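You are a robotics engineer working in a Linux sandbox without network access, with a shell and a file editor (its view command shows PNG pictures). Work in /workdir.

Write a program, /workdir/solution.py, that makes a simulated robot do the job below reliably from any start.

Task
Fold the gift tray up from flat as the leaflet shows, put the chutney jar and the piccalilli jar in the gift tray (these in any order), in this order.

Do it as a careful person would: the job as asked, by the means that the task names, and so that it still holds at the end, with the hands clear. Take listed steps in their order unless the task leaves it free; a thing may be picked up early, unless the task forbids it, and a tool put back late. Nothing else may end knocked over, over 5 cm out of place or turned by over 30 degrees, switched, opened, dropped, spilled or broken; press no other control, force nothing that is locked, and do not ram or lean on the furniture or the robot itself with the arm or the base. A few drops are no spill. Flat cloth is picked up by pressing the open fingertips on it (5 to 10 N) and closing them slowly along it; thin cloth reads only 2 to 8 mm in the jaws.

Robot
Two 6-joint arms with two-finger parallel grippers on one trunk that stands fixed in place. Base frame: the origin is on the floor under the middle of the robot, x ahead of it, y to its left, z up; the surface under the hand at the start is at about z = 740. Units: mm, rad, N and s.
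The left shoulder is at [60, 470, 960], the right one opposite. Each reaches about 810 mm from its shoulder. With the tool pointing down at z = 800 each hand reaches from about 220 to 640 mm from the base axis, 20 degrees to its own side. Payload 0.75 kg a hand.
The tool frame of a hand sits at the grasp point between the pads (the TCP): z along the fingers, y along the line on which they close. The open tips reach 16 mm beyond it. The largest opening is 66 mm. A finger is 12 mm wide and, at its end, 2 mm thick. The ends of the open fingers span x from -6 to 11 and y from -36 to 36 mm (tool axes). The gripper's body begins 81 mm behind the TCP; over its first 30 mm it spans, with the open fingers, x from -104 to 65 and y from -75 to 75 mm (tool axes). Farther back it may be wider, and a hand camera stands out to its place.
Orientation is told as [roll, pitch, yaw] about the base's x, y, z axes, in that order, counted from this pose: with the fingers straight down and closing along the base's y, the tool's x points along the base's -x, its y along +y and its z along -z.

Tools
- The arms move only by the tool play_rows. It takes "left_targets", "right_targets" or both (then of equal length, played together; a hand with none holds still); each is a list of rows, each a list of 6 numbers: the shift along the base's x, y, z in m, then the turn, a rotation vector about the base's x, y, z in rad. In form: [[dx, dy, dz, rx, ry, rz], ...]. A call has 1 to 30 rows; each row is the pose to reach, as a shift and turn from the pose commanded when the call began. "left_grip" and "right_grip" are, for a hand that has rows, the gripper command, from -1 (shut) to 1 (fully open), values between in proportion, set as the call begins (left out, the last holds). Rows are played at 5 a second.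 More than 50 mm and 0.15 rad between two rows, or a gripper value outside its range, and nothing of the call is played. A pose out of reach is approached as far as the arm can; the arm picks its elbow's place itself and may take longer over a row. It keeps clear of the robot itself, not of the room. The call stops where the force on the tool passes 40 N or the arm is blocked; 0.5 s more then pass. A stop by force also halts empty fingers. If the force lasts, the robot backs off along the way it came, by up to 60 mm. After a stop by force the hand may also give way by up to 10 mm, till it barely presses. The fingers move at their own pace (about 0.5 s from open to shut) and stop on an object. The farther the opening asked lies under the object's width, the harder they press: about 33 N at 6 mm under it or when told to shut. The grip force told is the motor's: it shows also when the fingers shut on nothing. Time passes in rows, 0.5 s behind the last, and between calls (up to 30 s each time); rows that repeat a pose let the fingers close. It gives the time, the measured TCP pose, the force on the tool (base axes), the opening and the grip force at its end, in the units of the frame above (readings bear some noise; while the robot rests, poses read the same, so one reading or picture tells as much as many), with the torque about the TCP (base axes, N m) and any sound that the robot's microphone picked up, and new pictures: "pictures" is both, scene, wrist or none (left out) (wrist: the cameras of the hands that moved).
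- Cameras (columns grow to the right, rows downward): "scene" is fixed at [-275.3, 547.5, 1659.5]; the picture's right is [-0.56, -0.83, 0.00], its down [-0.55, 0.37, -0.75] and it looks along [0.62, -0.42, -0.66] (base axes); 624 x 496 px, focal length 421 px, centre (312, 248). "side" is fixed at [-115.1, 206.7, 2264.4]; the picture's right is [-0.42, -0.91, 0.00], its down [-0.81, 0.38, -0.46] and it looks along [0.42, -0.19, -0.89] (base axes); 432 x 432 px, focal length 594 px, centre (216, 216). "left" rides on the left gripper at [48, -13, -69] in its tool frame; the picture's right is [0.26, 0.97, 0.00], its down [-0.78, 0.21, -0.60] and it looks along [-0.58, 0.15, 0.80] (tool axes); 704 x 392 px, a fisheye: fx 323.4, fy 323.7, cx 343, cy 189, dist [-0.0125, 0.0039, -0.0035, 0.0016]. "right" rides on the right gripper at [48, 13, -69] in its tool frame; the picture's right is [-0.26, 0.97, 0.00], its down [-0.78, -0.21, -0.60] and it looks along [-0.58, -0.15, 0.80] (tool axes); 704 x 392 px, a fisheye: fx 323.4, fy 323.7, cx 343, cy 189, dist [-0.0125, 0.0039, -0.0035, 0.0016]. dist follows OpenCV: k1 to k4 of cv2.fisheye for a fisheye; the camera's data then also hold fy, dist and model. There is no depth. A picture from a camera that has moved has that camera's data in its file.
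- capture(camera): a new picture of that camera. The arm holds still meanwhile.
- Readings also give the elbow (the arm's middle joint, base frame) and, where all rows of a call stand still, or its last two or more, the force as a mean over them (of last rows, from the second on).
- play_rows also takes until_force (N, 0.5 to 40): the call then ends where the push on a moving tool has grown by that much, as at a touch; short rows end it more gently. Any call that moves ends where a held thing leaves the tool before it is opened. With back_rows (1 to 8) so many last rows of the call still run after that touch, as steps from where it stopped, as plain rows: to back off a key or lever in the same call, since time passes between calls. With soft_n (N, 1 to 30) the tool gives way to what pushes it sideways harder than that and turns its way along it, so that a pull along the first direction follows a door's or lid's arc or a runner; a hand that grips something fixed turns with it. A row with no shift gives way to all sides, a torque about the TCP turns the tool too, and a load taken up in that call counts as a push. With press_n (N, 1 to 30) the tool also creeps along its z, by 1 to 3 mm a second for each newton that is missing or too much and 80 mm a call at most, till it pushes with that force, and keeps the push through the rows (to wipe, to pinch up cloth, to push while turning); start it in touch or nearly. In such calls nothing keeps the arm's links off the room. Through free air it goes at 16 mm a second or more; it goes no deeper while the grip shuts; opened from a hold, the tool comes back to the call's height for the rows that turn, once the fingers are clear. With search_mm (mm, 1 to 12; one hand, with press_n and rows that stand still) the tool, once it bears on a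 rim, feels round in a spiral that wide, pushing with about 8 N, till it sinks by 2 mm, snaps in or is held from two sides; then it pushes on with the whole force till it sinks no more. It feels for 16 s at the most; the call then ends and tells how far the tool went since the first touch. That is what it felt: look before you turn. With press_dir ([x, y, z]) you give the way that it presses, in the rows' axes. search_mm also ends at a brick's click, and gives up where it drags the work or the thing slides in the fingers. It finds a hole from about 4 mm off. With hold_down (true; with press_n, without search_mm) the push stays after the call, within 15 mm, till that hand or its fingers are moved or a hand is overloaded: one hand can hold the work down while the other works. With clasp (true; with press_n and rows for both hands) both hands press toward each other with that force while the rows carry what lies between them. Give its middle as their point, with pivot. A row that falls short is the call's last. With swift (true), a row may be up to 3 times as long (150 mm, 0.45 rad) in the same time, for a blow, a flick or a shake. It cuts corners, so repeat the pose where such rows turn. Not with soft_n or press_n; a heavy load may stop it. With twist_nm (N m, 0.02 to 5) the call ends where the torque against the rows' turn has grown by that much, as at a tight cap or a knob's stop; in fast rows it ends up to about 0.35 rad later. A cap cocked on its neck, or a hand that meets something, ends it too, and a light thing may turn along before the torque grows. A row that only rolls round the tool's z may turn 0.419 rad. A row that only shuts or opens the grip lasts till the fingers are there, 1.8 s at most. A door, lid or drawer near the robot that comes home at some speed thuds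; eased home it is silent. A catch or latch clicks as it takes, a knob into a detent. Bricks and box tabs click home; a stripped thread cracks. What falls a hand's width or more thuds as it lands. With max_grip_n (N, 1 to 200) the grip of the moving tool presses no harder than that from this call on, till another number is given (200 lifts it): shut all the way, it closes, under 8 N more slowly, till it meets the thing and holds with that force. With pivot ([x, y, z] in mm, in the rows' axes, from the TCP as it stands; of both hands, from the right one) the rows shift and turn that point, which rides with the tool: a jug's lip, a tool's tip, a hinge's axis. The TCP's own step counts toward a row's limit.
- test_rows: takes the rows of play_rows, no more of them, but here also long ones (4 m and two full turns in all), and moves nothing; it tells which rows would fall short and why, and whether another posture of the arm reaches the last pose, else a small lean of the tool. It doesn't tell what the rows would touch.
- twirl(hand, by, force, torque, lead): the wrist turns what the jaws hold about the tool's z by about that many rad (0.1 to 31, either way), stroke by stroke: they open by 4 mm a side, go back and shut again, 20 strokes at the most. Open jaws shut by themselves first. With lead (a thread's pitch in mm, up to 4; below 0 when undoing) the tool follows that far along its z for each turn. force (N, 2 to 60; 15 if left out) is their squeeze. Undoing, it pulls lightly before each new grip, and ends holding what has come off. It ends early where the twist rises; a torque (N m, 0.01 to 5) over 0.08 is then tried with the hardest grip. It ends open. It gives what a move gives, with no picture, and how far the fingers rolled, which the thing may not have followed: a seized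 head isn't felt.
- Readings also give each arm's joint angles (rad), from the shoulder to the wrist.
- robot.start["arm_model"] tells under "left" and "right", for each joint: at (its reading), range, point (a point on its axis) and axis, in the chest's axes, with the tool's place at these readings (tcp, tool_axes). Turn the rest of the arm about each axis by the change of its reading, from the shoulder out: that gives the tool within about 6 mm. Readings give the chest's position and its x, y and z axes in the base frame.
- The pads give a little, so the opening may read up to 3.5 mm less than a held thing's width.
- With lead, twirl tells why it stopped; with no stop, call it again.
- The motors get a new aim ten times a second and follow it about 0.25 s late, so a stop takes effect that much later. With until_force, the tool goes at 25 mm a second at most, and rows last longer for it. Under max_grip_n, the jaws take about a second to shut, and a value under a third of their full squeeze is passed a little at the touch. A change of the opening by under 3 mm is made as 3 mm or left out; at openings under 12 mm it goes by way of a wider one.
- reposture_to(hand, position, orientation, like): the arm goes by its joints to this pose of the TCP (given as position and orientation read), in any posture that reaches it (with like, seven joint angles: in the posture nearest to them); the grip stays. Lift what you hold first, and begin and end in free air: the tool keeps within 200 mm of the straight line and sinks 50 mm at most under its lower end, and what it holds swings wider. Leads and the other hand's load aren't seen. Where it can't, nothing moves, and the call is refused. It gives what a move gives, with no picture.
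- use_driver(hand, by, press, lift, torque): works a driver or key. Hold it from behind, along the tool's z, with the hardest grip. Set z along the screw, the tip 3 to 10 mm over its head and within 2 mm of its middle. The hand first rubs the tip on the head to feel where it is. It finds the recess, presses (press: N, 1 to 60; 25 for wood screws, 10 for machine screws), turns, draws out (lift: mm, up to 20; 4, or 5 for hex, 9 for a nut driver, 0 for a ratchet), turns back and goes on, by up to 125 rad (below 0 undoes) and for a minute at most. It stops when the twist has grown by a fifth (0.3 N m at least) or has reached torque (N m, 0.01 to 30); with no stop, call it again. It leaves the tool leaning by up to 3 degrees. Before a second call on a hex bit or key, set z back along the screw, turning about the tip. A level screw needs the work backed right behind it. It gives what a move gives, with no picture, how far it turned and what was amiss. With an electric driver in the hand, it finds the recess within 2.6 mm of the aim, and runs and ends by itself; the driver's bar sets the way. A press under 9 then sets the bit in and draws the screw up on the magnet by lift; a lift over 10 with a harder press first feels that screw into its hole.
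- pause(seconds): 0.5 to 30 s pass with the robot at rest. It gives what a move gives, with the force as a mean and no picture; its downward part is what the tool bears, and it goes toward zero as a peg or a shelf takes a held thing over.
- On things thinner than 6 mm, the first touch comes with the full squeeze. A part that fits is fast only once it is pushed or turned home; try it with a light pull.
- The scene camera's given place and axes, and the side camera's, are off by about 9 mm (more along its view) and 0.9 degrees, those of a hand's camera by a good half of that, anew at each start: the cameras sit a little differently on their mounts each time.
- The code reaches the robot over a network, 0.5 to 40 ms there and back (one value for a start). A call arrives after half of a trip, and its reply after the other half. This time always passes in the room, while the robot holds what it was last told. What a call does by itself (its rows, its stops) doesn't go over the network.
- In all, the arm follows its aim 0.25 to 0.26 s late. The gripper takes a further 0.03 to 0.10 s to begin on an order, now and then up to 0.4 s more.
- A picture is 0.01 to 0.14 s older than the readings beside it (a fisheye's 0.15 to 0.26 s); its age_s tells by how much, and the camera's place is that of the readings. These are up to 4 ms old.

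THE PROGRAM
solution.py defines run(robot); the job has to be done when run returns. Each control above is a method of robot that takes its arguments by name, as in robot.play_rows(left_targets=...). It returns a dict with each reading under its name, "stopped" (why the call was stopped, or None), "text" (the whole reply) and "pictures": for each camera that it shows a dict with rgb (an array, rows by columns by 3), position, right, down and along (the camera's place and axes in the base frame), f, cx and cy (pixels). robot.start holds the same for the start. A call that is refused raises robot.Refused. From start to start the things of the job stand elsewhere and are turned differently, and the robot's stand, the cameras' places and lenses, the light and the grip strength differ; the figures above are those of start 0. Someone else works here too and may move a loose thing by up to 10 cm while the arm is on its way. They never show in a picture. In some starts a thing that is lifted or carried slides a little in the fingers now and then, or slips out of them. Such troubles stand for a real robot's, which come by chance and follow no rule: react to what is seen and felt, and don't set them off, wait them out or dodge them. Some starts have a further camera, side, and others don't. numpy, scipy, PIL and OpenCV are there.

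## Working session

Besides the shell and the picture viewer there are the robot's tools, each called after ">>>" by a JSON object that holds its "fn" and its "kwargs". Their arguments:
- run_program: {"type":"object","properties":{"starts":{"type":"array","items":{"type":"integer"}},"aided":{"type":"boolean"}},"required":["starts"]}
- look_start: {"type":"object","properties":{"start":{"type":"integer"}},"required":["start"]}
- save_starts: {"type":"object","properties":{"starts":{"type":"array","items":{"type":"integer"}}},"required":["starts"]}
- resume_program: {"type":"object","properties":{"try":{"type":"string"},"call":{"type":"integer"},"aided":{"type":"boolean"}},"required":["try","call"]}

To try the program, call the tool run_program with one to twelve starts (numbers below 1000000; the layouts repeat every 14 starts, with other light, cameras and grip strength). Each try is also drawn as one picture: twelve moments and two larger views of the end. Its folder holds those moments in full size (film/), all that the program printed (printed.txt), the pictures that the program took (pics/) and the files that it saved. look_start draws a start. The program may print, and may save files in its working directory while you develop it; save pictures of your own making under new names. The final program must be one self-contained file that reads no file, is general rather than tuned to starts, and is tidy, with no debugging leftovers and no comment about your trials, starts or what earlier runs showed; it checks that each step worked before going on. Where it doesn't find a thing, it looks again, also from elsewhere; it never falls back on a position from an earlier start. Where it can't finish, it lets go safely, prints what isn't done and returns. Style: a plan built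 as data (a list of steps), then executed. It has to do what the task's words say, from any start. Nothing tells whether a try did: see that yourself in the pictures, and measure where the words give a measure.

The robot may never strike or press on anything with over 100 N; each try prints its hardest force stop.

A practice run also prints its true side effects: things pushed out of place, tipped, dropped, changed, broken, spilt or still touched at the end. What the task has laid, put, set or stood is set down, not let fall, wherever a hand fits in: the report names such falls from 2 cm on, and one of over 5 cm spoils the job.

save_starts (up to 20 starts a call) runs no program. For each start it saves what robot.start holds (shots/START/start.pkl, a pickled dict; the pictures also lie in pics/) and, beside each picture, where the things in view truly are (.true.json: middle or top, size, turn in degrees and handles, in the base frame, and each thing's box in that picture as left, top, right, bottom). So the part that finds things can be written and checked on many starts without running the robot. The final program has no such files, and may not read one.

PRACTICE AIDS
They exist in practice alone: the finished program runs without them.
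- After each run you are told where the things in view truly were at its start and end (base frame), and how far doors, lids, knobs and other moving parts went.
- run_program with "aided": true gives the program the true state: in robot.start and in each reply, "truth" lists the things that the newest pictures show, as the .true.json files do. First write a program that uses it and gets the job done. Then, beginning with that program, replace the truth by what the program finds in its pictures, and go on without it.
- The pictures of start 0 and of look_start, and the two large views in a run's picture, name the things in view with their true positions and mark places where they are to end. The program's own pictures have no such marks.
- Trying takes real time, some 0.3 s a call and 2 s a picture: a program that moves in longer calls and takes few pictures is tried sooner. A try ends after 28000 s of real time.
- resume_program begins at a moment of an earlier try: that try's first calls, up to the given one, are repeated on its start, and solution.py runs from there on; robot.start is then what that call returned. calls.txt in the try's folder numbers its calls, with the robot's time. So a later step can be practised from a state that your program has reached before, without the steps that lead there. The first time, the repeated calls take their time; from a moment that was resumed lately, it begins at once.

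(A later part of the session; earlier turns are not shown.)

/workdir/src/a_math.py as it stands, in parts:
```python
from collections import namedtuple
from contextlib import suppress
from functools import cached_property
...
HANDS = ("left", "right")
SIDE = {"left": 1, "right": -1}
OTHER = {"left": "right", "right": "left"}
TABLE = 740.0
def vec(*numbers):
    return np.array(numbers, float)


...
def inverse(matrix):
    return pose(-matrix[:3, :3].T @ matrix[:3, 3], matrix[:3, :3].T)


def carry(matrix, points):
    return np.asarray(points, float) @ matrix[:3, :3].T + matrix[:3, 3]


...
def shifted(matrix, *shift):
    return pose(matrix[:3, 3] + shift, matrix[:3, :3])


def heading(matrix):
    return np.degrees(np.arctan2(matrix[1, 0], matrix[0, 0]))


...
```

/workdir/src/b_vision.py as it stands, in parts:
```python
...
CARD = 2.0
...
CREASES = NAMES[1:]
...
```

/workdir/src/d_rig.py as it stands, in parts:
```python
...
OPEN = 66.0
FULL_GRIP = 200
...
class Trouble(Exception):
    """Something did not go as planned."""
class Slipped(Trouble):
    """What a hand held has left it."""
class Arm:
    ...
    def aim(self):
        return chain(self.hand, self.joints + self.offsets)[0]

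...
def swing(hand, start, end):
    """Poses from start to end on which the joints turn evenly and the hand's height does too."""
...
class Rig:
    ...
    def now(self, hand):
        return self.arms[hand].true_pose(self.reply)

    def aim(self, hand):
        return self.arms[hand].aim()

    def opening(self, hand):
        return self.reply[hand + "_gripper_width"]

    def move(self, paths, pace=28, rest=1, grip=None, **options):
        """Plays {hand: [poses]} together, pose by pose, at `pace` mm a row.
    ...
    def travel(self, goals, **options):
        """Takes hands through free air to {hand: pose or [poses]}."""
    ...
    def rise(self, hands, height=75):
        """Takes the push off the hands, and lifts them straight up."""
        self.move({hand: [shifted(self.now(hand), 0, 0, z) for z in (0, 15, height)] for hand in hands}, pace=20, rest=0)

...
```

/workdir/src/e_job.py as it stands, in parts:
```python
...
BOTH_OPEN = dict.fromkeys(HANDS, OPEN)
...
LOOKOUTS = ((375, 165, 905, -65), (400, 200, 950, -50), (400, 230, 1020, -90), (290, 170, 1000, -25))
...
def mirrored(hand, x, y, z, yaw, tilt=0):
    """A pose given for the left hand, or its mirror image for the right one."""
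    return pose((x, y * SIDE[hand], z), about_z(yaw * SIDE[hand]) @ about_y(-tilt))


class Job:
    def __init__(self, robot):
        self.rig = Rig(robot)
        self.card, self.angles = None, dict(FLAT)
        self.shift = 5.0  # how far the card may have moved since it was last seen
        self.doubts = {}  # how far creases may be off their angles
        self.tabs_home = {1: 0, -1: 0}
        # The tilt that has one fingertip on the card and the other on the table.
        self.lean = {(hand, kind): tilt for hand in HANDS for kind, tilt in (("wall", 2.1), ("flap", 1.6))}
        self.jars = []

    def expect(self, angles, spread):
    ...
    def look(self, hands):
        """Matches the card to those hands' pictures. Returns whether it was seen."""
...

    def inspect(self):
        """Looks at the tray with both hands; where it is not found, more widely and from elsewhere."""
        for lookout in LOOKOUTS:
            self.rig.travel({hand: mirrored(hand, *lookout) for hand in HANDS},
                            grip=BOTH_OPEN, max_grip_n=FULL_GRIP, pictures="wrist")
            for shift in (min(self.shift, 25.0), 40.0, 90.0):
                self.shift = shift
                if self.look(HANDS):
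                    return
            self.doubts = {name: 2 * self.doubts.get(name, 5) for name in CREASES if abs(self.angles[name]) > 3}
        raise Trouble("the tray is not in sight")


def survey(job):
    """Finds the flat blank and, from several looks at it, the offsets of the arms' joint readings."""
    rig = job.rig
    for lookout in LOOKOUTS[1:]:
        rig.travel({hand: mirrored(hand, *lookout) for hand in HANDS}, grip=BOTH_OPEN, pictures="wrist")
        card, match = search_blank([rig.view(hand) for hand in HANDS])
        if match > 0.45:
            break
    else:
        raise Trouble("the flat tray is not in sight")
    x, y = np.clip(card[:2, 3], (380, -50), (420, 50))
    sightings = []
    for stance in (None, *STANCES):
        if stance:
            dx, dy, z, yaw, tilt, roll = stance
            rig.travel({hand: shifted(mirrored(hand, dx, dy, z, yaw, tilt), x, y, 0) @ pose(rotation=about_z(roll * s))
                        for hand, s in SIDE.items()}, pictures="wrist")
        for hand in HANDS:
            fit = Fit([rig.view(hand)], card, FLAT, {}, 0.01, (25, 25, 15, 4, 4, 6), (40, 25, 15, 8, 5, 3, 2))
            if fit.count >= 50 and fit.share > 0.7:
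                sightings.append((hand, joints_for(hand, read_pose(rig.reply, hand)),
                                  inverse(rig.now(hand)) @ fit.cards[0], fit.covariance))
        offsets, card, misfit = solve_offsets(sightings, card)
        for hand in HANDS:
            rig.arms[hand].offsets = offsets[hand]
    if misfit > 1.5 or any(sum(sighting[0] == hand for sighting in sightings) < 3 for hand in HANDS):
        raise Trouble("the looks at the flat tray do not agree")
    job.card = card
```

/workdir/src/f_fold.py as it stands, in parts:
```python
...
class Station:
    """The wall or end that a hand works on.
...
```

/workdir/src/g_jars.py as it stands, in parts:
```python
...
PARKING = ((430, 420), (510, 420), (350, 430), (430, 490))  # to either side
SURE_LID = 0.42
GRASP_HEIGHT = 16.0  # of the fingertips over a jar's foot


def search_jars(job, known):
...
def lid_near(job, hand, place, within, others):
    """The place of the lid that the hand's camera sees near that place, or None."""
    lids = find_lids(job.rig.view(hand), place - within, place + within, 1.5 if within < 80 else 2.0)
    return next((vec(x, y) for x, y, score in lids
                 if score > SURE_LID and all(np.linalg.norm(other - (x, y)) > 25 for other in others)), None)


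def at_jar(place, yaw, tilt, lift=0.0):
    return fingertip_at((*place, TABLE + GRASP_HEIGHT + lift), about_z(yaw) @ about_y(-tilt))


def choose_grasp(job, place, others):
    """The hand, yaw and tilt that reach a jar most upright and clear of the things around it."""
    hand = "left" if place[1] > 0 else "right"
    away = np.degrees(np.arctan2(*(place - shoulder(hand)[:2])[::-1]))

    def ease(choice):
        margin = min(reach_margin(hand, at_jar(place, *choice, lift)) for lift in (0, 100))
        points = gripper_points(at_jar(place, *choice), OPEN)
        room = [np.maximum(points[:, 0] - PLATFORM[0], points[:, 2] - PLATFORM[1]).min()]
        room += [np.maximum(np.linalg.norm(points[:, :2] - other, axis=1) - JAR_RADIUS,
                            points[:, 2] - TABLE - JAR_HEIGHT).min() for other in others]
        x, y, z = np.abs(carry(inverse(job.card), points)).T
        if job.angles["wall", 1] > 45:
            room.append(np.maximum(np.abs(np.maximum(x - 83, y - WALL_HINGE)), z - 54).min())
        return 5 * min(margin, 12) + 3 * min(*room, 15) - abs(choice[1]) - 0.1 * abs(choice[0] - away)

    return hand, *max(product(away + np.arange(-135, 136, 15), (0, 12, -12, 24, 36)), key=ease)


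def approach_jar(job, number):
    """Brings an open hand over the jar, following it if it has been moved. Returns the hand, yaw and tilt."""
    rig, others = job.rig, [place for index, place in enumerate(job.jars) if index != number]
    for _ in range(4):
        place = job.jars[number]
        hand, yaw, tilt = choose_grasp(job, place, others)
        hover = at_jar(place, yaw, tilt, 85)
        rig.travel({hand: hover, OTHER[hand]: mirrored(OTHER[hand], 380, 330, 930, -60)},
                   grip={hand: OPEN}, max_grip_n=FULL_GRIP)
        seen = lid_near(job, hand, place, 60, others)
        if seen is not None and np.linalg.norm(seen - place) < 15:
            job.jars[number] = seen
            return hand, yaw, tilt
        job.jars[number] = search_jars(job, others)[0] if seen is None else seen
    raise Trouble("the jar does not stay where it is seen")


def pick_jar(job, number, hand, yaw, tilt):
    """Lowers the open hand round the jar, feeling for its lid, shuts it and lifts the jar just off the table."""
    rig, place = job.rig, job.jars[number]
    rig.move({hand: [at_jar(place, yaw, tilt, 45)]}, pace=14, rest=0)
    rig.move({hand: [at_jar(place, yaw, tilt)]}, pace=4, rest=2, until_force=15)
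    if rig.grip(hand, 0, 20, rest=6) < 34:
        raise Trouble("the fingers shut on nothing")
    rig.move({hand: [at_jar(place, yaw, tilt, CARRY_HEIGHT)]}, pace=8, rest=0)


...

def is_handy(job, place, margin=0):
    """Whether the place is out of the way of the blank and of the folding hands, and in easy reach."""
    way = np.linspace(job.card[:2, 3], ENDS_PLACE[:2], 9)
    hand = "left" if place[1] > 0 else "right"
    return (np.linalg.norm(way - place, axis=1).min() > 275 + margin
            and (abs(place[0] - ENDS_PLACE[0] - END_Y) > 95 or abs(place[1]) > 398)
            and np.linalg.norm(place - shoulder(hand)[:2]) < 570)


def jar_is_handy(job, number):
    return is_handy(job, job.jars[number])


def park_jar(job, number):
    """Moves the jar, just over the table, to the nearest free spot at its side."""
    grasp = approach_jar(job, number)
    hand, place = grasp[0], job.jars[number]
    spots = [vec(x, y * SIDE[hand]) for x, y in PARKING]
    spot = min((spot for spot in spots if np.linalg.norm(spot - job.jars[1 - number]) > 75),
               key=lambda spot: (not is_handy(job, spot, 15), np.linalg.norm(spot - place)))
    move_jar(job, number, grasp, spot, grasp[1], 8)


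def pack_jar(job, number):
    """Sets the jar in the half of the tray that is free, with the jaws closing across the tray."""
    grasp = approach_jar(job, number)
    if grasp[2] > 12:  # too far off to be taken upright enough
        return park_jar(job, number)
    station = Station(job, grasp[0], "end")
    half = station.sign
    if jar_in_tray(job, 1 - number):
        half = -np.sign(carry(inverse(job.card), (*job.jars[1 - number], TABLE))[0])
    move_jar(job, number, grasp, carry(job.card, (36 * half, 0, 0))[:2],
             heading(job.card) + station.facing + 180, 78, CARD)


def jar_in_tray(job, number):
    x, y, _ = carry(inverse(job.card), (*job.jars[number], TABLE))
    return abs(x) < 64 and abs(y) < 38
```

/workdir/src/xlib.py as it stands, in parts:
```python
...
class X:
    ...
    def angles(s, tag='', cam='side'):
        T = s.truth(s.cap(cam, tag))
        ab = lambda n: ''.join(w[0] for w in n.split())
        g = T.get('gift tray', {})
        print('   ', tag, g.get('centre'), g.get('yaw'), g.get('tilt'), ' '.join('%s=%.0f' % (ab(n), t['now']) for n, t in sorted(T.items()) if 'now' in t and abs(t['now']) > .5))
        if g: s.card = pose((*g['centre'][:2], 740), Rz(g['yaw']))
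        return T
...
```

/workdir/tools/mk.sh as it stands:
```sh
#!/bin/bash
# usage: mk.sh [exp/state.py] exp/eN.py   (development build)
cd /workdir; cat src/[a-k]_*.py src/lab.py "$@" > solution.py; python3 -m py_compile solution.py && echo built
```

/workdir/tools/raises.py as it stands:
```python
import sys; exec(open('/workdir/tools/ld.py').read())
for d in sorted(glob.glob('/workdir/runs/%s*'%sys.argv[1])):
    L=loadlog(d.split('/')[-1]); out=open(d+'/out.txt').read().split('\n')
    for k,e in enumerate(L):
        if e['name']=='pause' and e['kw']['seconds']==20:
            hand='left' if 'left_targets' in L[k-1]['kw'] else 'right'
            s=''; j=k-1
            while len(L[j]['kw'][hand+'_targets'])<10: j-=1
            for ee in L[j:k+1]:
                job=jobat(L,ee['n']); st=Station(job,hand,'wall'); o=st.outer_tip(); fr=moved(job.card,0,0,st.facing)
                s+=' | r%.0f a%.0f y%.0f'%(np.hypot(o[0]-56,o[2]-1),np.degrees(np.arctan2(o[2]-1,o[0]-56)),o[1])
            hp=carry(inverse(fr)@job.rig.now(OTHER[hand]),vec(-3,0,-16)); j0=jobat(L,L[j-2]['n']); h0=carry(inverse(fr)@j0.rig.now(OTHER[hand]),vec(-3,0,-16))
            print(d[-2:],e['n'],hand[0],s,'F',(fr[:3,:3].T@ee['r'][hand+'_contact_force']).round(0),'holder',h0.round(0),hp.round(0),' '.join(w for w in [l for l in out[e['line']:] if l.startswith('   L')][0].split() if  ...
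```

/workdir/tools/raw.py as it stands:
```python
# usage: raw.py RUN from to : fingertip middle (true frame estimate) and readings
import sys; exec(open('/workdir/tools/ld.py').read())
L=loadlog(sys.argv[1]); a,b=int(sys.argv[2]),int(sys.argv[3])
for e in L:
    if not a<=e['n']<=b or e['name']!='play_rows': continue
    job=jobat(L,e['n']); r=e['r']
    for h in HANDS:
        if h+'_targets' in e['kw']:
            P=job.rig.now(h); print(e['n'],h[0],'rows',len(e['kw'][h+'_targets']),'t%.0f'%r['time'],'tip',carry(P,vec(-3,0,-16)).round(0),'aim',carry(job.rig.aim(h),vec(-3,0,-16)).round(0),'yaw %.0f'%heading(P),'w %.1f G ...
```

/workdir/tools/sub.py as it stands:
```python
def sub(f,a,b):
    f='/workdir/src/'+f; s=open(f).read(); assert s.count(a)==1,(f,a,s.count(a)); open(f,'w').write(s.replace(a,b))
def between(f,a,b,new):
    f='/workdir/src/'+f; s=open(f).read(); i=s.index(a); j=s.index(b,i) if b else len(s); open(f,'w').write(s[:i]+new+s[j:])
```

```bash
cd /workdir && python3 - <<'EOF'
exec(open('tools/sub.py').read())
f='e_job.py'
between(f,'    def inspect(self):','def survey','''    def find(self, hands):
        """Looks for the tray in those hands' pictures, ever farther from where it was."""
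        for self.shift in (min(self.shift, 25.0), 40.0, 90.0):
            if self.look(hands):
                return True
        return False

    def inspect(self):
        """Looks at the tray with both hands; where it is not found, from elsewhere."""
        for lookout in LOOKOUTS:
            self.rig.travel({hand: mirrored(hand, *lookout) for hand in HANDS},
                            grip=BOTH_OPEN, max_grip_n=FULL_GRIP, pictures="wrist")
            if self.find(HANDS):
                return
            self.doubts = {name: 2 * self.doubts.get(name, 5) for name in CREASES if abs(self.angles[name]) > 3}
        raise Trouble("the tray is not in sight")


''')
sub(f,'''        self.jars = []
''','''        self.jars = []  # their places
        self.unseen = set()  # the jars that were not seen since they were last handled
''')
f='g_jars.py'
sub(f,'''GRASP_HEIGHT = 16.0  # of the fingertips over a jar's foot
''','''GRASP_HEIGHT = 16.0  # of the fingertips over a jar's foot
LOW, HIGH = 8.0, 74.0  # how high a jar is carried over the table, and over the tray's walls
''')
sub(f,'''OTHER[hand]: mirrored(OTHER[hand], 380, 330, 930, -60)},
                   grip={hand: OPEN}, max_grip_n=FULL_GRIP)''','''OTHER[hand]: mirrored(OTHER[hand], 390, 240, 920, -80)},
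                   grip=BOTH_OPEN, max_grip_n=FULL_GRIP)''')
sub(f,'''            job.jars[number] = seen
            return hand, yaw, tilt''','''            job.jars[number] = seen
            job.unseen.discard(number)
            return hand, yaw, tilt''')
between(f,'def pick_jar','def is_handy','''@contextmanager
def jar_in_hand(job, number, hand, yaw, tilt):
    """Lifts the jar that is under the hand, to be carried to just over its new place, and then sets it down.

    If something goes wrong on the way, it is taken back to where it stood.
    """
    rig, place = job.rig, job.jars[number]

    def set_down():
        if rig.opening(hand) < 34:
            raise Slipped("the jar has left the fingers")
        rig.move({hand: [shifted(rig.aim(hand), 0, 0, -LOW - 3)]}, pace=4, rest=2)
        job.jars[number] = under_hand(rig.aim(hand))
        rig.grip(hand, 58, rest=3)
        rig.rise([hand], 85)
        rig.grip(hand, OPEN, rest=1)
        seen = lid_near(job, hand, job.jars[number], 40, [job.jars[1 - number]])
        if seen is not None:
            job.jars[number] = seen
            job.unseen.discard(number)

    job.unseen.add(number)
    rig.move({hand: [at_jar(place, yaw, tilt, 45)]}, pace=14, rest=0)
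    rig.move({hand: [at_jar(place, yaw, tilt)]}, pace=4, rest=2, until_force=15)
    if rig.grip(hand, 0, 20, rest=6) < 34:
        raise Trouble("the fingers shut on nothing")
    try:
        rig.move({hand: [at_jar(place, yaw, tilt, LOW)]}, pace=8, rest=0)
        yield
    except Slipped:
        job.jars[number] = under_hand(rig.now(hand))
        raise
    except Trouble:
        here = rig.now(hand)
        rig.move({hand: [shifted(here, 0, 0, max(0, at_jar(place, yaw, tilt, HIGH)[2, 3] - here[2, 3]))]}, pace=12)
        rig.move({hand: swing(hand, rig.aim(hand), at_jar(place, yaw, tilt, HIGH)) + [at_jar(place, yaw, tilt, LOW)]}, pace=12)
        set_down()
        raise
    set_down()


''')
sub(f,'''def choose_grasp(''','''def under_hand(where):
    return carry(where, vec(-3, 0, -16))[:2]


def choose_grasp(''')
between(f,'def jar_is_handy',None,'''def jar_is_handy(job, number):
    return number not in job.unseen and is_handy(job, job.jars[number])


def park_jar(job, number):
    """Moves the jar, just over the table, to the nearest free spot at its side."""
    hand, yaw, tilt = approach_jar(job, number)
    if jar_is_handy(job, number):
        return
    spots = [vec(x, y * SIDE[hand]) for x, y in PARKING]
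    spot = min((spot for spot in spots if np.linalg.norm(spot - job.jars[1 - number]) > 75),
               key=lambda spot: (not is_handy(job, spot, 15), np.linalg.norm(spot - job.jars[number])))
    with jar_in_hand(job, number, hand, yaw, tilt):
        job.rig.move({hand: swing(hand, job.rig.aim(hand), at_jar(spot, yaw, tilt, LOW))}, pace=18)


def in_tray_axes(job, place):
    return carry(inverse(job.card), (*place, TABLE))[:2]


def jar_in_tray(job, number):
    return number not in job.unseen and all(np.abs(in_tray_axes(job, job.jars[number])) < (64, 38))


def free_spot(job, number, hand):
    """Where in the tray the jar is to stand, and the yaw at which the jaws close across the tray."""
    station = Station(job, hand, "end")
    x = 36 * station.sign
    if jar_in_tray(job, 1 - number):
        taken = in_tray_axes(job, job.jars[1 - number])[0]
        x = -np.copysign(np.clip(62 - abs(taken), 36, 52), taken)
    return carry(job.card, (x, 0, 0))[:2], heading(job.card) + station.facing + 180


def pack_jar(job, number):
    """Carries the jar low till it nears something, looks at the tray again, and lifts the jar in."""
    hand, yaw, tilt = approach_jar(job, number)
    if jar_in_tray(job, number):
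        return
    if tilt > 12:  # too far off to be taken upright enough
        return park_jar(job, number)
    rig, stop = job.rig, job.jars[number]
    for spot in np.linspace(stop, free_spot(job, number, hand)[0], 40):
        if all(np.abs(in_tray_axes(job, spot)) < (140, 112)) or np.linalg.norm(spot - job.jars[1 - number]) < 75:
            break
        stop = spot
    with jar_in_hand(job, number, hand, yaw, tilt):
        rig.move({hand: [at_jar(stop, yaw, tilt, LOW)]}, pace=18)
        if not job.find([OTHER[hand]]):
            raise Trouble("the tray is not where it was last seen")
        goal, goal_yaw = free_spot(job, number, hand)
        over = at_jar(goal, goal_yaw, tilt, HIGH)
        rig.move({hand: [at_jar(stop, yaw, tilt, HIGH)]}, pace=14, rest=0)
        rig.move({hand: swing(hand, rig.aim(hand), over)}, pace=18)
        rig.move({hand: [at_jar(goal, goal_yaw, tilt, CARD + LOW)]}, pace=5, rest=0, until_force=15)
''')
sub('a_math.py','from contextlib import suppress','from contextlib import contextmanager, suppress')
EOF
sed -n 1,17p src/a_math.py; tools/mk.sh && python3 tools/dry.py 2>&1 | sed 's/!! grasp[^|]*|//g; s/!! table[^|]*|//g' | cut -c1-250 | head -40
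```

```text
from collections import namedtuple
from contextlib import contextmanager, suppress
from functools import cached_property
from itertools import product

import cv2
import numpy as np
from scipy.ndimage import map_coordinates
from scipy.optimize import least_squares
from scipy.spatial.transform import Rotation

# ----------------------------------------------------------------------------
# Poses. Lengths are in mm. A pose is a 4 x 4 matrix. The "hand frame" sits at
# the TCP: y is the line on which the jaws close, z points back along the
# fingers, and it equals the base axes when the orientation reads [0, 0, 0].
# ----------------------------------------------------------------------------

built
layout 0 TypeError: unsupported operand type(s) for +: 'float' and 'list'
    !! grasp [680. 243.] left -20 24 10 calls t=47
Traceback (most recent call last):
  File "<string>", line 1626, in run
  File "<string>", line 1536, in run
  File "<string>", line 1623, in carry_out
  File "<string>", line 1529, in carry_out
  File "<string>", line 1513, in attempt
  File "<string>", line 1418, in park_jar
  File "<string>", line 1383, in jar_in_hand
  File "<string>", line 1312, in at_jar
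TypeError: unsupported operand type(s) for +: 'float' and 'list'

layout 1 TypeError: unsupported operand type(s) for +: 'float' and 'list'
    !! grasp [358. 240.] left -38 0 10 calls t=44
Traceback (most recent call last):
  File "<string>", line 1626, in run
  File "<string>", line 1536, in run
  File "<string>", line 1623, in carry_out
  File "<string>", line 1529, in carry_out
  File "<string>", line 1513, in attempt
  File "<string>", line 1418, in park_jar
  File "<string>", line 1383, in jar_in_hand
  File "<string>", line 1312, in at_jar
TypeError: unsupported operand type(s) for +: 'float' and 'list'

layout 2 TypeError: unsupported operand type(s) for +: 'float' and 'list'
    !! grasp [283. 237.] left -46 0 10 calls t=44
Traceback (most recent call last):
  File "<string>", line 1626, in run
  File "<string>", line 1536, in run
  File "<string>", line 1623, in carry_out
  File "<string>", line 1529, in carry_out
  File "<string>", line 1513, in attempt
  File "<string>", line 1418, in park_jar
```

```bash
cd /workdir && sed -i 's/\bLOW\b/LOW_LIFT/g; s/\bHIGH\b/HIGH_LIFT/g' src/g_jars.py && python3 - <<'EOF'
exec(open('tools/sub.py').read())
f='g_jars.py'
between(f,'def park_jar','def in_tray_axes','''def set_aside(job, number, hand, yaw, tilt):
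    """Moves the jar that is under the hand, just over the table, to the nearest free spot at its side."""
    spots = [vec(x, y * SIDE[hand]) for x, y in PARKING]
    spot = min((spot for spot in spots if np.linalg.norm(spot - job.jars[1 - number]) > 75),
               key=lambda spot: (not is_handy(job, spot, 15), np.linalg.norm(spot - job.jars[number])))
    with jar_in_hand(job, number, hand, yaw, tilt):
        job.rig.move({hand: swing(hand, job.rig.aim(hand), at_jar(spot, yaw, tilt, LOW_LIFT))}, pace=18)


def park_jar(job, number):
    grasp = approach_jar(job, number)
    if not jar_is_handy(job, number):
        set_aside(job, number, *grasp)


''')
sub(f,'        return park_jar(job, number)','        return set_aside(job, number, hand, yaw, tilt)')
sub(f,'''        here = rig.now(hand)
        rig.move({hand: [shifted(here, 0, 0, max(0, at_jar(place, yaw, tilt, HIGH_LIFT)[2, 3] - here[2, 3]))]}, pace=12)
        rig.move({hand: swing(hand, rig.aim(hand), at_jar(place, yaw, tilt, HIGH_LIFT)) + [at_jar(place, yaw, tilt, LOW_LIFT)]}, pace=12)
''','''        here, back = rig.now(hand), at_jar(place, yaw, tilt, HIGH_LIFT)
        rig.move({hand: [shifted(here, 0, 0, back[2, 3] - here[2, 3])]}, pace=12, rest=0)
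        rig.move({hand: swing(hand, rig.aim(hand), back) + [at_jar(place, yaw, tilt, LOW_LIFT)]}, pace=12, rest=0)
''')
EOF
tools/mk.sh && python3 tools/dry.py 2>&1 | sed 's/!! grasp[^|]*|//g; s/!! table[^|]*|//g' | cut -c1-200 | head -34
```

```text
built
layout 0 P: The tray is folded and holds both jars.
        !! grasp [ 333. -403.] right 14 0 198 calls t=536
layout 1 P: The tray is folded and holds both jars.
         !! grasp [ 430. -420.] right 8 0 204 calls t=543
layout 2 P: The tray is folded and holds both jars.
         !! grasp [ 430. -420.] right 8 0 209 calls t=555
layout 3 P: The tray is folded and holds both jars.
        !! grasp [ 430. -420.] right 8 0 198 calls t=528
layout 4 P: The tray is folded and holds both jars.
         !! grasp [ 350. -430.] right 8 0 204 calls t=543
layout 5 P: The tray is folded and holds both jars.
         !! grasp [ 430. -420.] right 8 0 209 calls t=552
layout 6 P: The tray is folded and holds both jars.
        !! grasp [ 547. -341.] right 15 0 193 calls t=520
layout 7 P: The tray is folded and holds both jars.
         !! grasp [ 350. -430.] right 8 0 209 calls t=553
layout 8 P: The tray is folded and holds both jars.
        !! grasp [ 430. -420.] right 8 0 193 calls t=521
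layout 9 P: The tray is folded and holds both jars.
       !! grasp [ 327. -512.] right -9 0 182 calls t=501
layout 10 P: The tray is folded and holds both jars.
         !! grasp [ 430. -420.] right 8 0 204 calls t=545
layout 11 P: The tray is folded and holds both jars.
        !! grasp [ 236. -280.] right 182 12 193 calls t=519
layout 12 P: The tray is folded and holds both jars.
         !! grasp [ 430. -420.] right 8 0 209 calls t=552
layout 13 P: The tray is folded and holds both jars.
         !! grasp [ 350. -430.] right 8 0 209 calls t=555
|y|> 200 x 272.0 524.0
|y|> 250 x 376.0 439.0
|y|> 340 x 385.0 429.0
```

```bash
cd /workdir
cat > tools/sum.sh <<'EOF'
#!/bin/bash
cd /workdir; for d in runs/$1*; do echo "${d#runs/} $(tail -1 $d/out.txt | cut -c4-60) :: $(grep "^P: [a-z]" $d/out.txt | sort | uniq -c | awk '$1>1' | sed 's/ *\([0-9]*\) P: /\1x /; s/lift the edge of the/pinch/; s/ on the//; s/turn a long wall to the/turn/' | tr '\n' ';')"; grep -n "^P:   \|FAIL\|Traceback" $d/out.txt | cut -c1-110 | sed 's/^/      /' | head -8; done
EOF
chmod +x tools/sum.sh
```

```text
(no output)
```

>>> {"fn": "run_program", "kwargs": {"starts": [42,58,59,61,64,66,68,69,71,74], "aided": true}}

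```text
start 42: the program ran to its end; ended at 589 s after 244 calls; force stops 0; side effects: none; picture: runs/035_start42/film.png
truly, at the start (base frame, mm): gift tray middle [451.0, -65.0, 741.0], turned 98.0 degrees; chutney jar middle [680.0, 243.0, 762.0], turned 179.0 degrees; gift tray inside top [447.0, -65.0, 742.0], turned 98.0 degrees; piccalilli jar middle [333.0, -403.0, 762.0], turned -117.0 degrees; gift tray right back ear middle [357.0, 32.0, 741.0], turned to -0.0 degrees (shut 90.0, open 0.0); gift tray right inner wall middle [429.0, 102.0, 741.0], turned to -0.0 degrees (shut 90.0, open 0.0); gift tray left inner wall middle [473.0, -232.0, 741.0], turned to -0.0 degrees (shut 90.0, open 0.0); gift tray right wall top middle [433.0, 74.0, 741.0], turned to -0.0 degrees (shut 90.0, open 0.0); gift tray right outer wall middle [436.0, 46.0, 741.0], turned to 0.0 degrees (shut 90.0, open 0.0); gift tray left wall top middle [469.0, -204.0, 741.0], turned to -0.0 degrees (shut 90.0, open 0.0); gift tray left outer wall middle [466.0, -176.0, 741.0], turned to 0.0 degrees (shut 90.0, open 0.0); gift tray back wall middle [370.0, -76.0, 741.0], turned to -0.0 degrees (shut 90.0, open 0.0); gift tray left back ear middle [385.0, -182.0, 741.0], turned to 0.0 degrees (shut 90.0, open 0.0); gift tray right front ear middle [517.0, 53.0, 741.0], turned to -0.0 degrees (shut 90.0, open 0.0); gift tray left front ear middle [545.0, -161.0, 741.0], turned to -0.0 degrees (shut 90.0, open 0.0); gift tray front wall middle [532.0, -54.0, 741.0], turned to -0.0 degrees (shut 90.0, open 0.0)
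truly, at the end (base frame, mm): gift tray middle [385.0, 6.0, 741.0], turned -89.0 degrees; chutney jar middle [382.0, 43.0, 764.0], turned 95.0 degrees; gift tray inside top [389.0, 6.0, 742.0], turned -89.0 degrees; piccalilli jar middle [380.0, -29.0, 764.0], turned -41.0 degrees; gift tray right wall top middle [386.0, -77.0, 793.0], turned to 88.4 degrees (shut 90.0, open 0.0); gift tray left wall top middle [383.0, 90.0, 793.0], turned to 88.3 degrees (shut 90.0, open 0.0); gift tray right outer wall middle [386.0, -80.0, 767.0], turned to 89.5 degrees (shut 90.0, open 0.0); gift tray left outer wall middle [383.0, 92.0, 767.0], turned to 89.5 degrees (shut 90.0, open 0.0); gift tray right inner wall middle [386.0, -75.0, 768.0], turned to 91.7 degrees (shut 90.0, open 0.0); gift tray left inner wall middle [383.0, 88.0, 768.0], turned to 92.1 degrees (shut 90.0, open 0.0); gift tray right front ear middle [354.0, -78.0, 766.0], turned to 89.5 degrees (shut 90.0, open 0.0); gift tray left front ear middle [351.0, 89.0, 766.0], turned to 89.5 degrees (shut 90.0, open 0.0); gift tray right back ear middle [417.0, -77.0, 765.0], turned to 89.5 degrees (shut 90.0, open 0.0); gift tray left back ear middle [415.0, 90.0, 765.0], turned to 89.5 degrees (shut 90.0, open 0.0); gift tray front wall middle [328.0, 5.0, 767.0], turned to 89.1 degrees (shut 90.0, open 0.0); gift tray back wall middle [440.0, 7.0, 767.0], turned to 90.2 degrees (shut 90.0, open 0.0)
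truly, parts that move: gift tray right back ear turns from 90 (shut) to 0 (open) degrees: -0 at the start, -30.2 to 157.4 on the way, 89.5 at the end; gift tray right inner wall turns from 90 (shut) to 0 (open) degrees: -0 at the start, -0.3 to 105.3 on the way, 91.7 at the end; gift tray left inner wall turns from 90 (shut) to 0 (open) degrees: -0 at the start, -0.2 to 105.8 on the way, 92.1 at the end; gift tray right wall top turns from 90 (shut) to 0 (open) degrees: -0 at the start, -0 to 103.4 on the way, 88.4 at the end; gift tray right outer wall turns from 90 (shut) to 0 (open) degrees: 0 at the start, -0.2 to 90.6 on the way, 89.5 at the end; gift tray left wall top turns from 90 (shut) to 0 (open) degrees: -0 at the start, -0 to 103.7 on the way, 88.3 at the end; gift tray left outer wall turns from 90 (shut) to 0 (open) degrees: 0 at the start, -0.2 to 90.6 on the way, 89.5 at the end; gift tray back wall turns from 90 (shut) to 0 (open) degrees: -0 at the start, -0 to 150.5 on the way, 90.2 at the end
P: The tray is folded and holds both jars.

start 58: the program ran to its end; ended at 609 s after 259 calls; force stops 0; side effects: none; picture: runs/035_start58/film.png
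truly, at the start (base frame, mm): gift tray middle [474.0, 33.0, 741.0], turned 91.0 degrees; chutney jar middle [283.0, 237.0, 762.0], turned -19.0 degrees; gift tray inside top [470.0, 33.0, 742.0], turned 91.0 degrees; piccalilli jar middle [439.0, -322.0, 762.0], turned -104.0 degrees; gift tray right back ear middle [391.0, 139.0, 741.0], turned to -0.0 degrees (shut 90.0, open 0.0); gift tray right wall top middle [471.0, 174.0, 741.0], turned to -0.0 degrees (shut 90.0, open 0.0); gift tray right inner wall middle [470.0, 201.0, 741.0], turned to -0.0 degrees (shut 90.0, open 0.0); gift tray right outer wall middle [471.0, 145.0, 741.0], turned to 0.0 degrees (shut 90.0, open 0.0); gift tray back wall middle [392.0, 32.0, 741.0], turned to -0.0 degrees (shut 90.0, open 0.0); gift tray right front ear middle [552.0, 143.0, 741.0], turned to -0.0 degrees (shut 90.0, open 0.0); gift tray front wall middle [556.0, 35.0, 741.0], turned to -0.0 degrees (shut 90.0, open 0.0); gift tray left back ear middle [395.0, -76.0, 741.0], turned to 0.0 degrees (shut 90.0, open 0.0); gift tray left outer wall middle [476.0, -79.0, 741.0], turned to 0.0 degrees (shut 90.0, open 0.0); gift tray left wall top middle [477.0, -107.0, 741.0], turned to -0.0 degrees (shut 90.0, open 0.0); gift tray left inner wall middle [477.0, -135.0, 741.0], turned to -0.0 degrees (shut 90.0, open 0.0); gift tray left front ear middle [556.0, -73.0, 741.0], turned to -0.0 degrees (shut 90.0, open 0.0)
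truly, at the end (base frame, mm): gift tray middle [382.0, 3.0, 741.0], turned -91.0 degrees; chutney jar middle [382.0, 38.0, 764.0], turned -101.0 degrees; gift tray inside top [386.0, 3.0, 742.0], turned -91.0 degrees; piccalilli jar middle [378.0, -31.0, 764.0], turned -23.0 degrees; gift tray left wall top middle [383.0, 86.0, 793.0], turned to 88.6 degrees (shut 90.0, open 0.0); gift tray right wall top middle [380.0, -81.0, 793.0], turned to 89.0 degrees (shut 90.0, open 0.0); gift tray right outer wall middle [380.0, -83.0, 767.0], turned to 89.5 degrees (shut 90.0, open 0.0); gift tray left outer wall middle [383.0, 89.0, 767.0], turned to 89.5 degrees (shut 90.0, open 0.0); gift tray right inner wall middle [380.0, -79.0, 767.0], turned to 90.7 degrees (shut 90.0, open 0.0); gift tray left inner wall middle [383.0, 84.0, 767.0], turned to 91.8 degrees (shut 90.0, open 0.0); gift tray left front ear middle [351.0, 87.0, 766.0], turned to 89.5 degrees (shut 90.0, open 0.0); gift tray right back ear middle [412.0, -82.0, 766.0], turned to 89.5 degrees (shut 90.0, open 0.0); gift tray right front ear middle [348.0, -81.0, 766.0], turned to 89.5 degrees (shut 90.0, open 0.0); gift tray left back ear middle [415.0, 86.0, 766.0], turned to 89.5 degrees (shut 90.0, open 0.0); gift tray front wall middle [325.0, 3.0, 767.0], turned to 89.3 degrees (shut 90.0, open 0.0); gift tray back wall middle [438.0, 2.0, 767.0], turned to 89.3 degrees (shut 90.0, open 0.0)
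truly, parts that move: gift tray right back ear turns from 90 (shut) to 0 (open) degrees: -0 at the start, -27.7 to 156 on the way, 89.5 at the end; gift tray right wall top turns from 90 (shut) to 0 (open) degrees: -0 at the start, -0 to 103.3 on the way, 89 at the end; gift tray right inner wall turns from 90 (shut) to 0 (open) degrees: -0 at the start, -1.1 to 107.6 on the way, 90.7 at the end; gift tray right outer wall turns from 90 (shut) to 0 (open) degrees: 0 at the start, -0.2 to 90.5 on the way, 89.5 at the end; gift tray back wall turns from 90 (shut) to 0 (open) degrees: -0 at the start, -0 to 149.1 on the way, 89.3 at the end; gift tray right front ear turns from 90 (shut) to 0 (open) degrees: -0 at the start, -27.7 to 155 on the way, 89.5 at the end; gift tray front wall turns from 90 (shut) to 0 (open) degrees: -0 at the start, -0 to 149.8 on the way, 89.3 at the end; gift tray left back ear turns from 90 (shut) to 0 (open) degrees: 0 at the start, -27.7 to 157 on the way, 89.5 at the end
P: The tray is folded and holds both jars.

start 59: the program ran to its end; ended at 585 s after 248 calls; force stops 1, the hardest at 40 N; side effects: none; picture: runs/035_start59/film.png
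truly, at the start (base frame, mm): gift tray middle [434.0, 49.0, 741.0], turned 111.0 degrees; chutney jar middle [289.0, 323.0, 762.0], turned 83.0 degrees; gift tray inside top [430.0, 48.0, 742.0], turned 111.0 degrees; piccalilli jar middle [427.0, -315.0, 762.0], turned -78.0 degrees; gift tray left back ear middle [397.0, -80.0, 741.0], turned to 0.0 degrees (shut 90.0, open 0.0); gift tray right back ear middle [320.0, 121.0, 741.0], turned to -0.0 degrees (shut 90.0, open 0.0); gift tray right outer wall middle [394.0, 154.0, 741.0], turned to 0.0 degrees (shut 90.0, open 0.0); gift tray right wall top middle [384.0, 180.0, 741.0], turned to -0.0 degrees (shut 90.0, open 0.0); gift tray back wall middle [357.0, 20.0, 741.0], turned to -0.0 degrees (shut 90.0, open 0.0); gift tray right inner wall middle [374.0, 206.0, 741.0], turned to -0.0 degrees (shut 90.0, open 0.0); gift tray left outer wall middle [473.0, -56.0, 741.0], turned to 0.0 degrees (shut 90.0, open 0.0); gift tray left wall top middle [484.0, -82.0, 741.0], turned to -0.0 degrees (shut 90.0, open 0.0); gift tray left inner wall middle [493.0, -108.0, 741.0], turned to -0.0 degrees (shut 90.0, open 0.0); gift tray right front ear middle [471.0, 178.0, 741.0], turned to -0.0 degrees (shut 90.0, open 0.0); gift tray front wall middle [510.0, 78.0, 741.0], turned to -0.0 degrees (shut 90.0, open 0.0); gift tray left front ear middle [547.0, -23.0, 741.0], turned to -0.0 degrees (shut 90.0, open 0.0)
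truly, at the end (base frame, mm): gift tray middle [379.0, 1.0, 741.0], turned -93.0 degrees; chutney jar middle [378.0, 35.0, 764.0], turned 22.0 degrees; gift tray inside top [383.0, 1.0, 742.0], turned -93.0 degrees; piccalilli jar middle [379.0, -33.0, 764.0], turned 1.0 degrees; gift tray right wall top middle [374.0, -83.0, 793.0], turned to 88.3 degrees (shut 90.0, open 0.0); gift tray left wall top middle [384.0, 84.0, 793.0], turned to 89.1 degrees (shut 90.0, open 0.0); gift tray right outer wall middle [374.0, -85.0, 767.0], turned to 89.5 degrees (shut 90.0, open 0.0); gift tray left outer wall middle [384.0, 87.0, 767.0], turned to 89.5 degrees (shut 90.0, open 0.0); gift tray right inner wall middle [374.0, -80.0, 768.0], turned to 91.8 degrees (shut 90.0, open 0.0); gift tray left front ear middle [352.0, 86.0, 766.0], turned to 89.5 degrees (shut 90.0, open 0.0); gift tray left inner wall middle [384.0, 82.0, 767.0], turned to 91.3 degrees (shut 90.0, open 0.0); gift tray right back ear middle [406.0, -84.0, 766.0], turned to 89.5 degrees (shut 90.0, open 0.0); gift tray right front ear middle [342.0, -81.0, 766.0], turned to 89.5 degrees (shut 90.0, open 0.0); gift tray left back ear middle [416.0, 82.0, 766.0], turned to 89.5 degrees (shut 90.0, open 0.0); gift tray front wall middle [323.0, 4.0, 767.0], turned to 89.3 degrees (shut 90.0, open 0.0); gift tray back wall middle [435.0, -2.0, 767.0], turned to 89.3 degrees (shut 90.0, open 0.0)
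truly, parts that move: gift tray left back ear turns from 90 (shut) to 0 (open) degrees: 0 at the start, -45.6 to 144.6 on the way, 89.5 at the end; gift tray right back ear turns from 90 (shut) to 0 (open) degrees: -0 at the start, -45.6 to 157.8 on the way, 89.5 at the end; gift tray right outer wall turns from 90 (shut) to 0 (open) degrees: 0 at the start, -0.2 to 90.5 on the way, 89.5 at the end; gift tray right wall top turns from 90 (shut) to 0 (open) degrees: -0 at the start, -0 to 103.2 on the way, 88.3 at the end; gift tray back wall turns from 90 (shut) to 0 (open) degrees: -0 at the start, -0 to 153.7 on the way, 89.3 at the end; gift tray right inner wall turns from 90 (shut) to 0 (open) degrees: -0 at the start, -0.5 to 105.8 on the way, 91.8 at the end; gift tray left outer wall turns from 90 (shut) to 0 (open) degrees: 0 at the start, -0.2 to 90.5 on the way, 89.5 at the end; gift tray left wall top turns from 90 (shut) to 0 (open) degrees: -0 at the start, -0 to 99.6 on the way, 89.1 at the end
P: The tray is folded and holds both jars.

start 61: the program ran to its end; ended at 686 s after 298 calls; force stops 1, the hardest at 40 N; side effects: none; picture: runs/035_start61/film.png
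truly, at the start (base frame, mm): gift tray middle [403.0, -1.0, 741.0], turned 113.0 degrees; chutney jar middle [331.0, 268.0, 762.0], turned -137.0 degrees; gift tray inside top [399.0, -3.0, 742.0], turned 113.0 degrees; piccalilli jar middle [459.0, -294.0, 762.0], turned 138.0 degrees; gift tray left back ear middle [371.0, -132.0, 741.0], turned to 0.0 degrees (shut 90.0, open 0.0); gift tray left wall top middle [458.0, -130.0, 741.0], turned to -0.0 degrees (shut 90.0, open 0.0); gift tray left outer wall middle [447.0, -104.0, 741.0], turned to 0.0 degrees (shut 90.0, open 0.0); gift tray left inner wall middle [469.0, -156.0, 741.0], turned to -0.0 degrees (shut 90.0, open 0.0); gift tray right inner wall middle [337.0, 153.0, 741.0], turned to -0.0 degrees (shut 90.0, open 0.0); gift tray right wall top middle [348.0, 128.0, 741.0], turned to -0.0 degrees (shut 90.0, open 0.0); gift tray right outer wall middle [359.0, 102.0, 741.0], turned to 0.0 degrees (shut 90.0, open 0.0); gift tray right back ear middle [286.0, 66.0, 741.0], turned to -0.0 degrees (shut 90.0, open 0.0); gift tray back wall middle [327.0, -34.0, 741.0], turned to -0.0 degrees (shut 90.0, open 0.0); gift tray right front ear middle [434.0, 129.0, 741.0], turned to -0.0 degrees (shut 90.0, open 0.0); gift tray left front ear middle [519.0, -69.0, 741.0], turned to -0.0 degrees (shut 90.0, open 0.0); gift tray front wall middle [478.0, 31.0, 741.0], turned to -0.0 degrees (shut 90.0, open 0.0)
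truly, at the end (base frame, mm): gift tray middle [387.0, -22.0, 741.0], turned -91.0 degrees; chutney jar middle [386.0, 9.0, 764.0], turned 140.0 degrees; gift tray inside top [391.0, -23.0, 742.0], turned -91.0 degrees; piccalilli jar middle [390.0, -59.0, 764.0], turned -141.0 degrees; gift tray right wall top middle [385.0, -106.0, 793.0], turned to 89.4 degrees (shut 90.0, open 0.0); gift tray right outer wall middle [385.0, -108.0, 767.0], turned to 89.5 degrees (shut 90.0, open 0.0); gift tray left wall top middle [388.0, 61.0, 793.0], turned to 88.8 degrees (shut 90.0, open 0.0); gift tray right inner wall middle [385.0, -104.0, 767.0], turned to 90.7 degrees (shut 90.0, open 0.0); gift tray right front ear middle [353.0, -105.0, 765.0], turned to 89.5 degrees (shut 90.0, open 0.0); gift tray right back ear middle [417.0, -107.0, 765.0], turned to 89.5 degrees (shut 90.0, open 0.0); gift tray left outer wall middle [389.0, 64.0, 767.0], turned to 89.5 degrees (shut 90.0, open 0.0); gift tray left front ear middle [357.0, 62.0, 765.0], turned to 89.5 degrees (shut 90.0, open 0.0); gift tray left inner wall middle [388.0, 59.0, 767.0], turned to 91.6 degrees (shut 90.0, open 0.0); gift tray left back ear middle [420.0, 60.0, 765.0], turned to 89.5 degrees (shut 90.0, open 0.0); gift tray front wall middle [331.0, -21.0, 767.0], turned to 90.1 degrees (shut 90.0, open 0.0); gift tray back wall middle [443.0, -24.0, 767.0], turned to 89.8 degrees (shut 90.0, open 0.0)
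truly, parts that move: gift tray left back ear turns from 90 (shut) to 0 (open) degrees: 0 at the start, -34.9 to 158.4 on the way, 89.5 at the end; gift tray left wall top turns from 90 (shut) to 0 (open) degrees: -0 at the start, -0 to 102.1 on the way, 88.8 at the end; gift tray left outer wall turns from 90 (shut) to 0 (open) degrees: 0 at the start, -0.2 to 90.6 on the way, 89.5 at the end; gift tray left inner wall turns from 90 (shut) to 0 (open) degrees: -0 at the start, -0 to 99.6 on the way, 91.6 at the end; gift tray right inner wall turns from 90 (shut) to 0 (open) degrees: -0 at the start, -0.6 to 97.7 on the way, 90.7 at the end; gift tray right wall top turns from 90 (shut) to 0 (open) degrees: -0 at the start, -0 to 102 on the way, 89.4 at the end; gift tray right outer wall turns from 90 (shut) to 0 (open) degrees: 0 at the start, -0.2 to 90.6 on the way, 89.5 at the end; gift tray right back ear turns from 90 (shut) to 0 (open) degrees: -0 at the start, -34.9 to 153.9 on the way, 89.5 at the end
P: The tray is folded and holds both jars.

start 64: the program ran to its end; ended at 567 s after 237 calls; force stops 0; side effects: none; picture: runs/035_start64/film.png
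truly, at the start (base frame, mm): gift tray middle [422.0, -53.0, 741.0], turned -137.0 degrees; chutney jar middle [514.0, 411.0, 762.0], turned -145.0 degrees; gift tray inside top [425.0, -56.0, 742.0], turned -137.0 degrees; piccalilli jar middle [378.0, -318.0, 762.0], turned 91.0 degrees; gift tray left front ear middle [446.0, 79.0, 741.0], turned to -0.0 degrees (shut 90.0, open 0.0); gift tray right front ear middle [288.0, -67.0, 741.0], turned to -0.0 degrees (shut 90.0, open 0.0); gift tray front wall middle [366.0, 7.0, 741.0], turned to -0.0 degrees (shut 90.0, open 0.0); gift tray right wall top middle [319.0, -148.0, 741.0], turned to -0.0 degrees (shut 90.0, open 0.0); gift tray right inner wall middle [299.0, -167.0, 741.0], turned to -0.0 degrees (shut 90.0, open 0.0); gift tray right outer wall middle [340.0, -129.0, 741.0], turned to 0.0 degrees (shut 90.0, open 0.0); gift tray right back ear middle [397.0, -185.0, 741.0], turned to -0.0 degrees (shut 90.0, open 0.0); gift tray left outer wall middle [504.0, 23.0, 741.0], turned to 0.0 degrees (shut 90.0, open 0.0); gift tray left wall top middle [525.0, 42.0, 741.0], turned to -0.0 degrees (shut 90.0, open 0.0); gift tray left inner wall middle [545.0, 61.0, 741.0], turned to -0.0 degrees (shut 90.0, open 0.0); gift tray back wall middle [478.0, -113.0, 741.0], turned to -0.0 degrees (shut 90.0, open 0.0); gift tray left back ear middle [556.0, -39.0, 741.0], turned to 0.0 degrees (shut 90.0, open 0.0)
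truly, at the end (base frame, mm): gift tray middle [380.0, -4.0, 741.0], turned 90.0 degrees; chutney jar middle [378.0, 30.0, 764.0], turned 130.0 degrees; piccalilli jar middle [377.0, -39.0, 764.0], turned 173.0 degrees; gift tray left wall top middle [380.0, -88.0, 793.0], turned to 90.0 degrees (shut 90.0, open 0.0); gift tray right wall top middle [380.0, 79.0, 793.0], turned to 88.7 degrees (shut 90.0, open 0.0); gift tray left outer wall middle [380.0, -90.0, 767.0], turned to 89.5 degrees (shut 90.0, open 0.0); gift tray left inner wall middle [380.0, -86.0, 767.0], turned to 90.1 degrees (shut 90.0, open 0.0); gift tray right outer wall middle [380.0, 82.0, 767.0], turned to 89.5 degrees (shut 90.0, open 0.0); gift tray left back ear middle [348.0, -88.0, 765.0], turned to 89.5 degrees (shut 90.0, open 0.0); gift tray right inner wall middle [380.0, 77.0, 767.0], turned to 91.7 degrees (shut 90.0, open 0.0); gift tray right back ear middle [349.0, 79.0, 765.0], turned to 89.5 degrees (shut 90.0, open 0.0); gift tray left front ear middle [411.0, -88.0, 765.0], turned to 89.5 degrees (shut 90.0, open 0.0); gift tray right front ear middle [412.0, 79.0, 765.0], turned to 89.5 degrees (shut 90.0, open 0.0); gift tray back wall middle [324.0, -4.0, 767.0], turned to 89.9 degrees (shut 90.0, open 0.0); gift tray front wall middle [436.0, -4.0, 767.0], turned to 90.2 degrees (shut 90.0, open 0.0); leaflet middle [782.0, 105.0, 873.0], turned -90.0 degrees
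truly, parts that move: gift tray left front ear turns from 90 (shut) to 0 (open) degrees: -0 at the start, -29.6 to 157.5 on the way, 89.5 at the end; gift tray right front ear turns from 90 (shut) to 0 (open) degrees: -0 at the start, -29.6 to 157.8 on the way, 89.5 at the end; gift tray front wall turns from 90 (shut) to 0 (open) degrees: -0 at the start, -0.1 to 150.4 on the way, 90.2 at the end; gift tray right wall top turns from 90 (shut) to 0 (open) degrees: -0 at the start, -0 to 103.4 on the way, 88.7 at the end; gift tray right inner wall turns from 90 (shut) to 0 (open) degrees: -0 at the start, -0.2 to 107.4 on the way, 91.7 at the end; gift tray right outer wall turns from 90 (shut) to 0 (open) degrees: 0 at the start, -0.2 to 90.6 on the way, 89.5 at the end; gift tray right back ear turns from 90 (shut) to 0 (open) degrees: -0 at the start, -27.9 to 158 on the way, 89.5 at the end; gift tray left outer wall turns from 90 (shut) to 0 (open) degrees: 0 at the start, -0.2 to 90.6 on the way, 89.5 at the end
P: The tray is folded and holds both jars.

start 66: the program ran to its end; ended at 298 s after 118 calls; force stops 1, the hardest at 40 N; side effects: none; picture: runs/035_start66/film.png
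truly, at the start (base frame, mm): gift tray middle [372.0, -108.0, 741.0], turned -106.0 degrees; chutney jar middle [372.0, 233.0, 762.0], turned 124.0 degrees; gift tray inside top [376.0, -109.0, 742.0], turned -106.0 degrees; piccalilli jar middle [422.0, -309.0, 762.0], turned -175.0 degrees; gift tray left front ear middle [324.0, 17.0, 741.0], turned to -0.0 degrees (shut 90.0, open 0.0); gift tray left wall top middle [410.0, 27.0, 741.0], turned to -0.0 degrees (shut 90.0, open 0.0); gift tray left inner wall middle [417.0, 54.0, 741.0], turned to -0.0 degrees (shut 90.0, open 0.0); gift tray left outer wall middle [402.0, 0.0, 741.0], turned to 0.0 degrees (shut 90.0, open 0.0); gift tray front wall middle [293.0, -86.0, 741.0], turned to -0.0 degrees (shut 90.0, open 0.0); gift tray left back ear middle [478.0, -26.0, 741.0], turned to 0.0 degrees (shut 90.0, open 0.0); gift tray right inner wall middle [326.0, -270.0, 741.0], turned to -0.0 degrees (shut 90.0, open 0.0); gift tray right wall top middle [334.0, -243.0, 741.0], turned to -0.0 degrees (shut 90.0, open 0.0); gift tray right outer wall middle [342.0, -216.0, 741.0], turned to 0.0 degrees (shut 90.0, open 0.0); gift tray back wall middle [451.0, -131.0, 741.0], turned to -0.0 degrees (shut 90.0, open 0.0); gift tray right front ear middle [265.0, -190.0, 741.0], turned to -0.0 degrees (shut 90.0, open 0.0); gift tray right back ear middle [420.0, -234.0, 741.0], turned to -0.0 degrees (shut 90.0, open 0.0)
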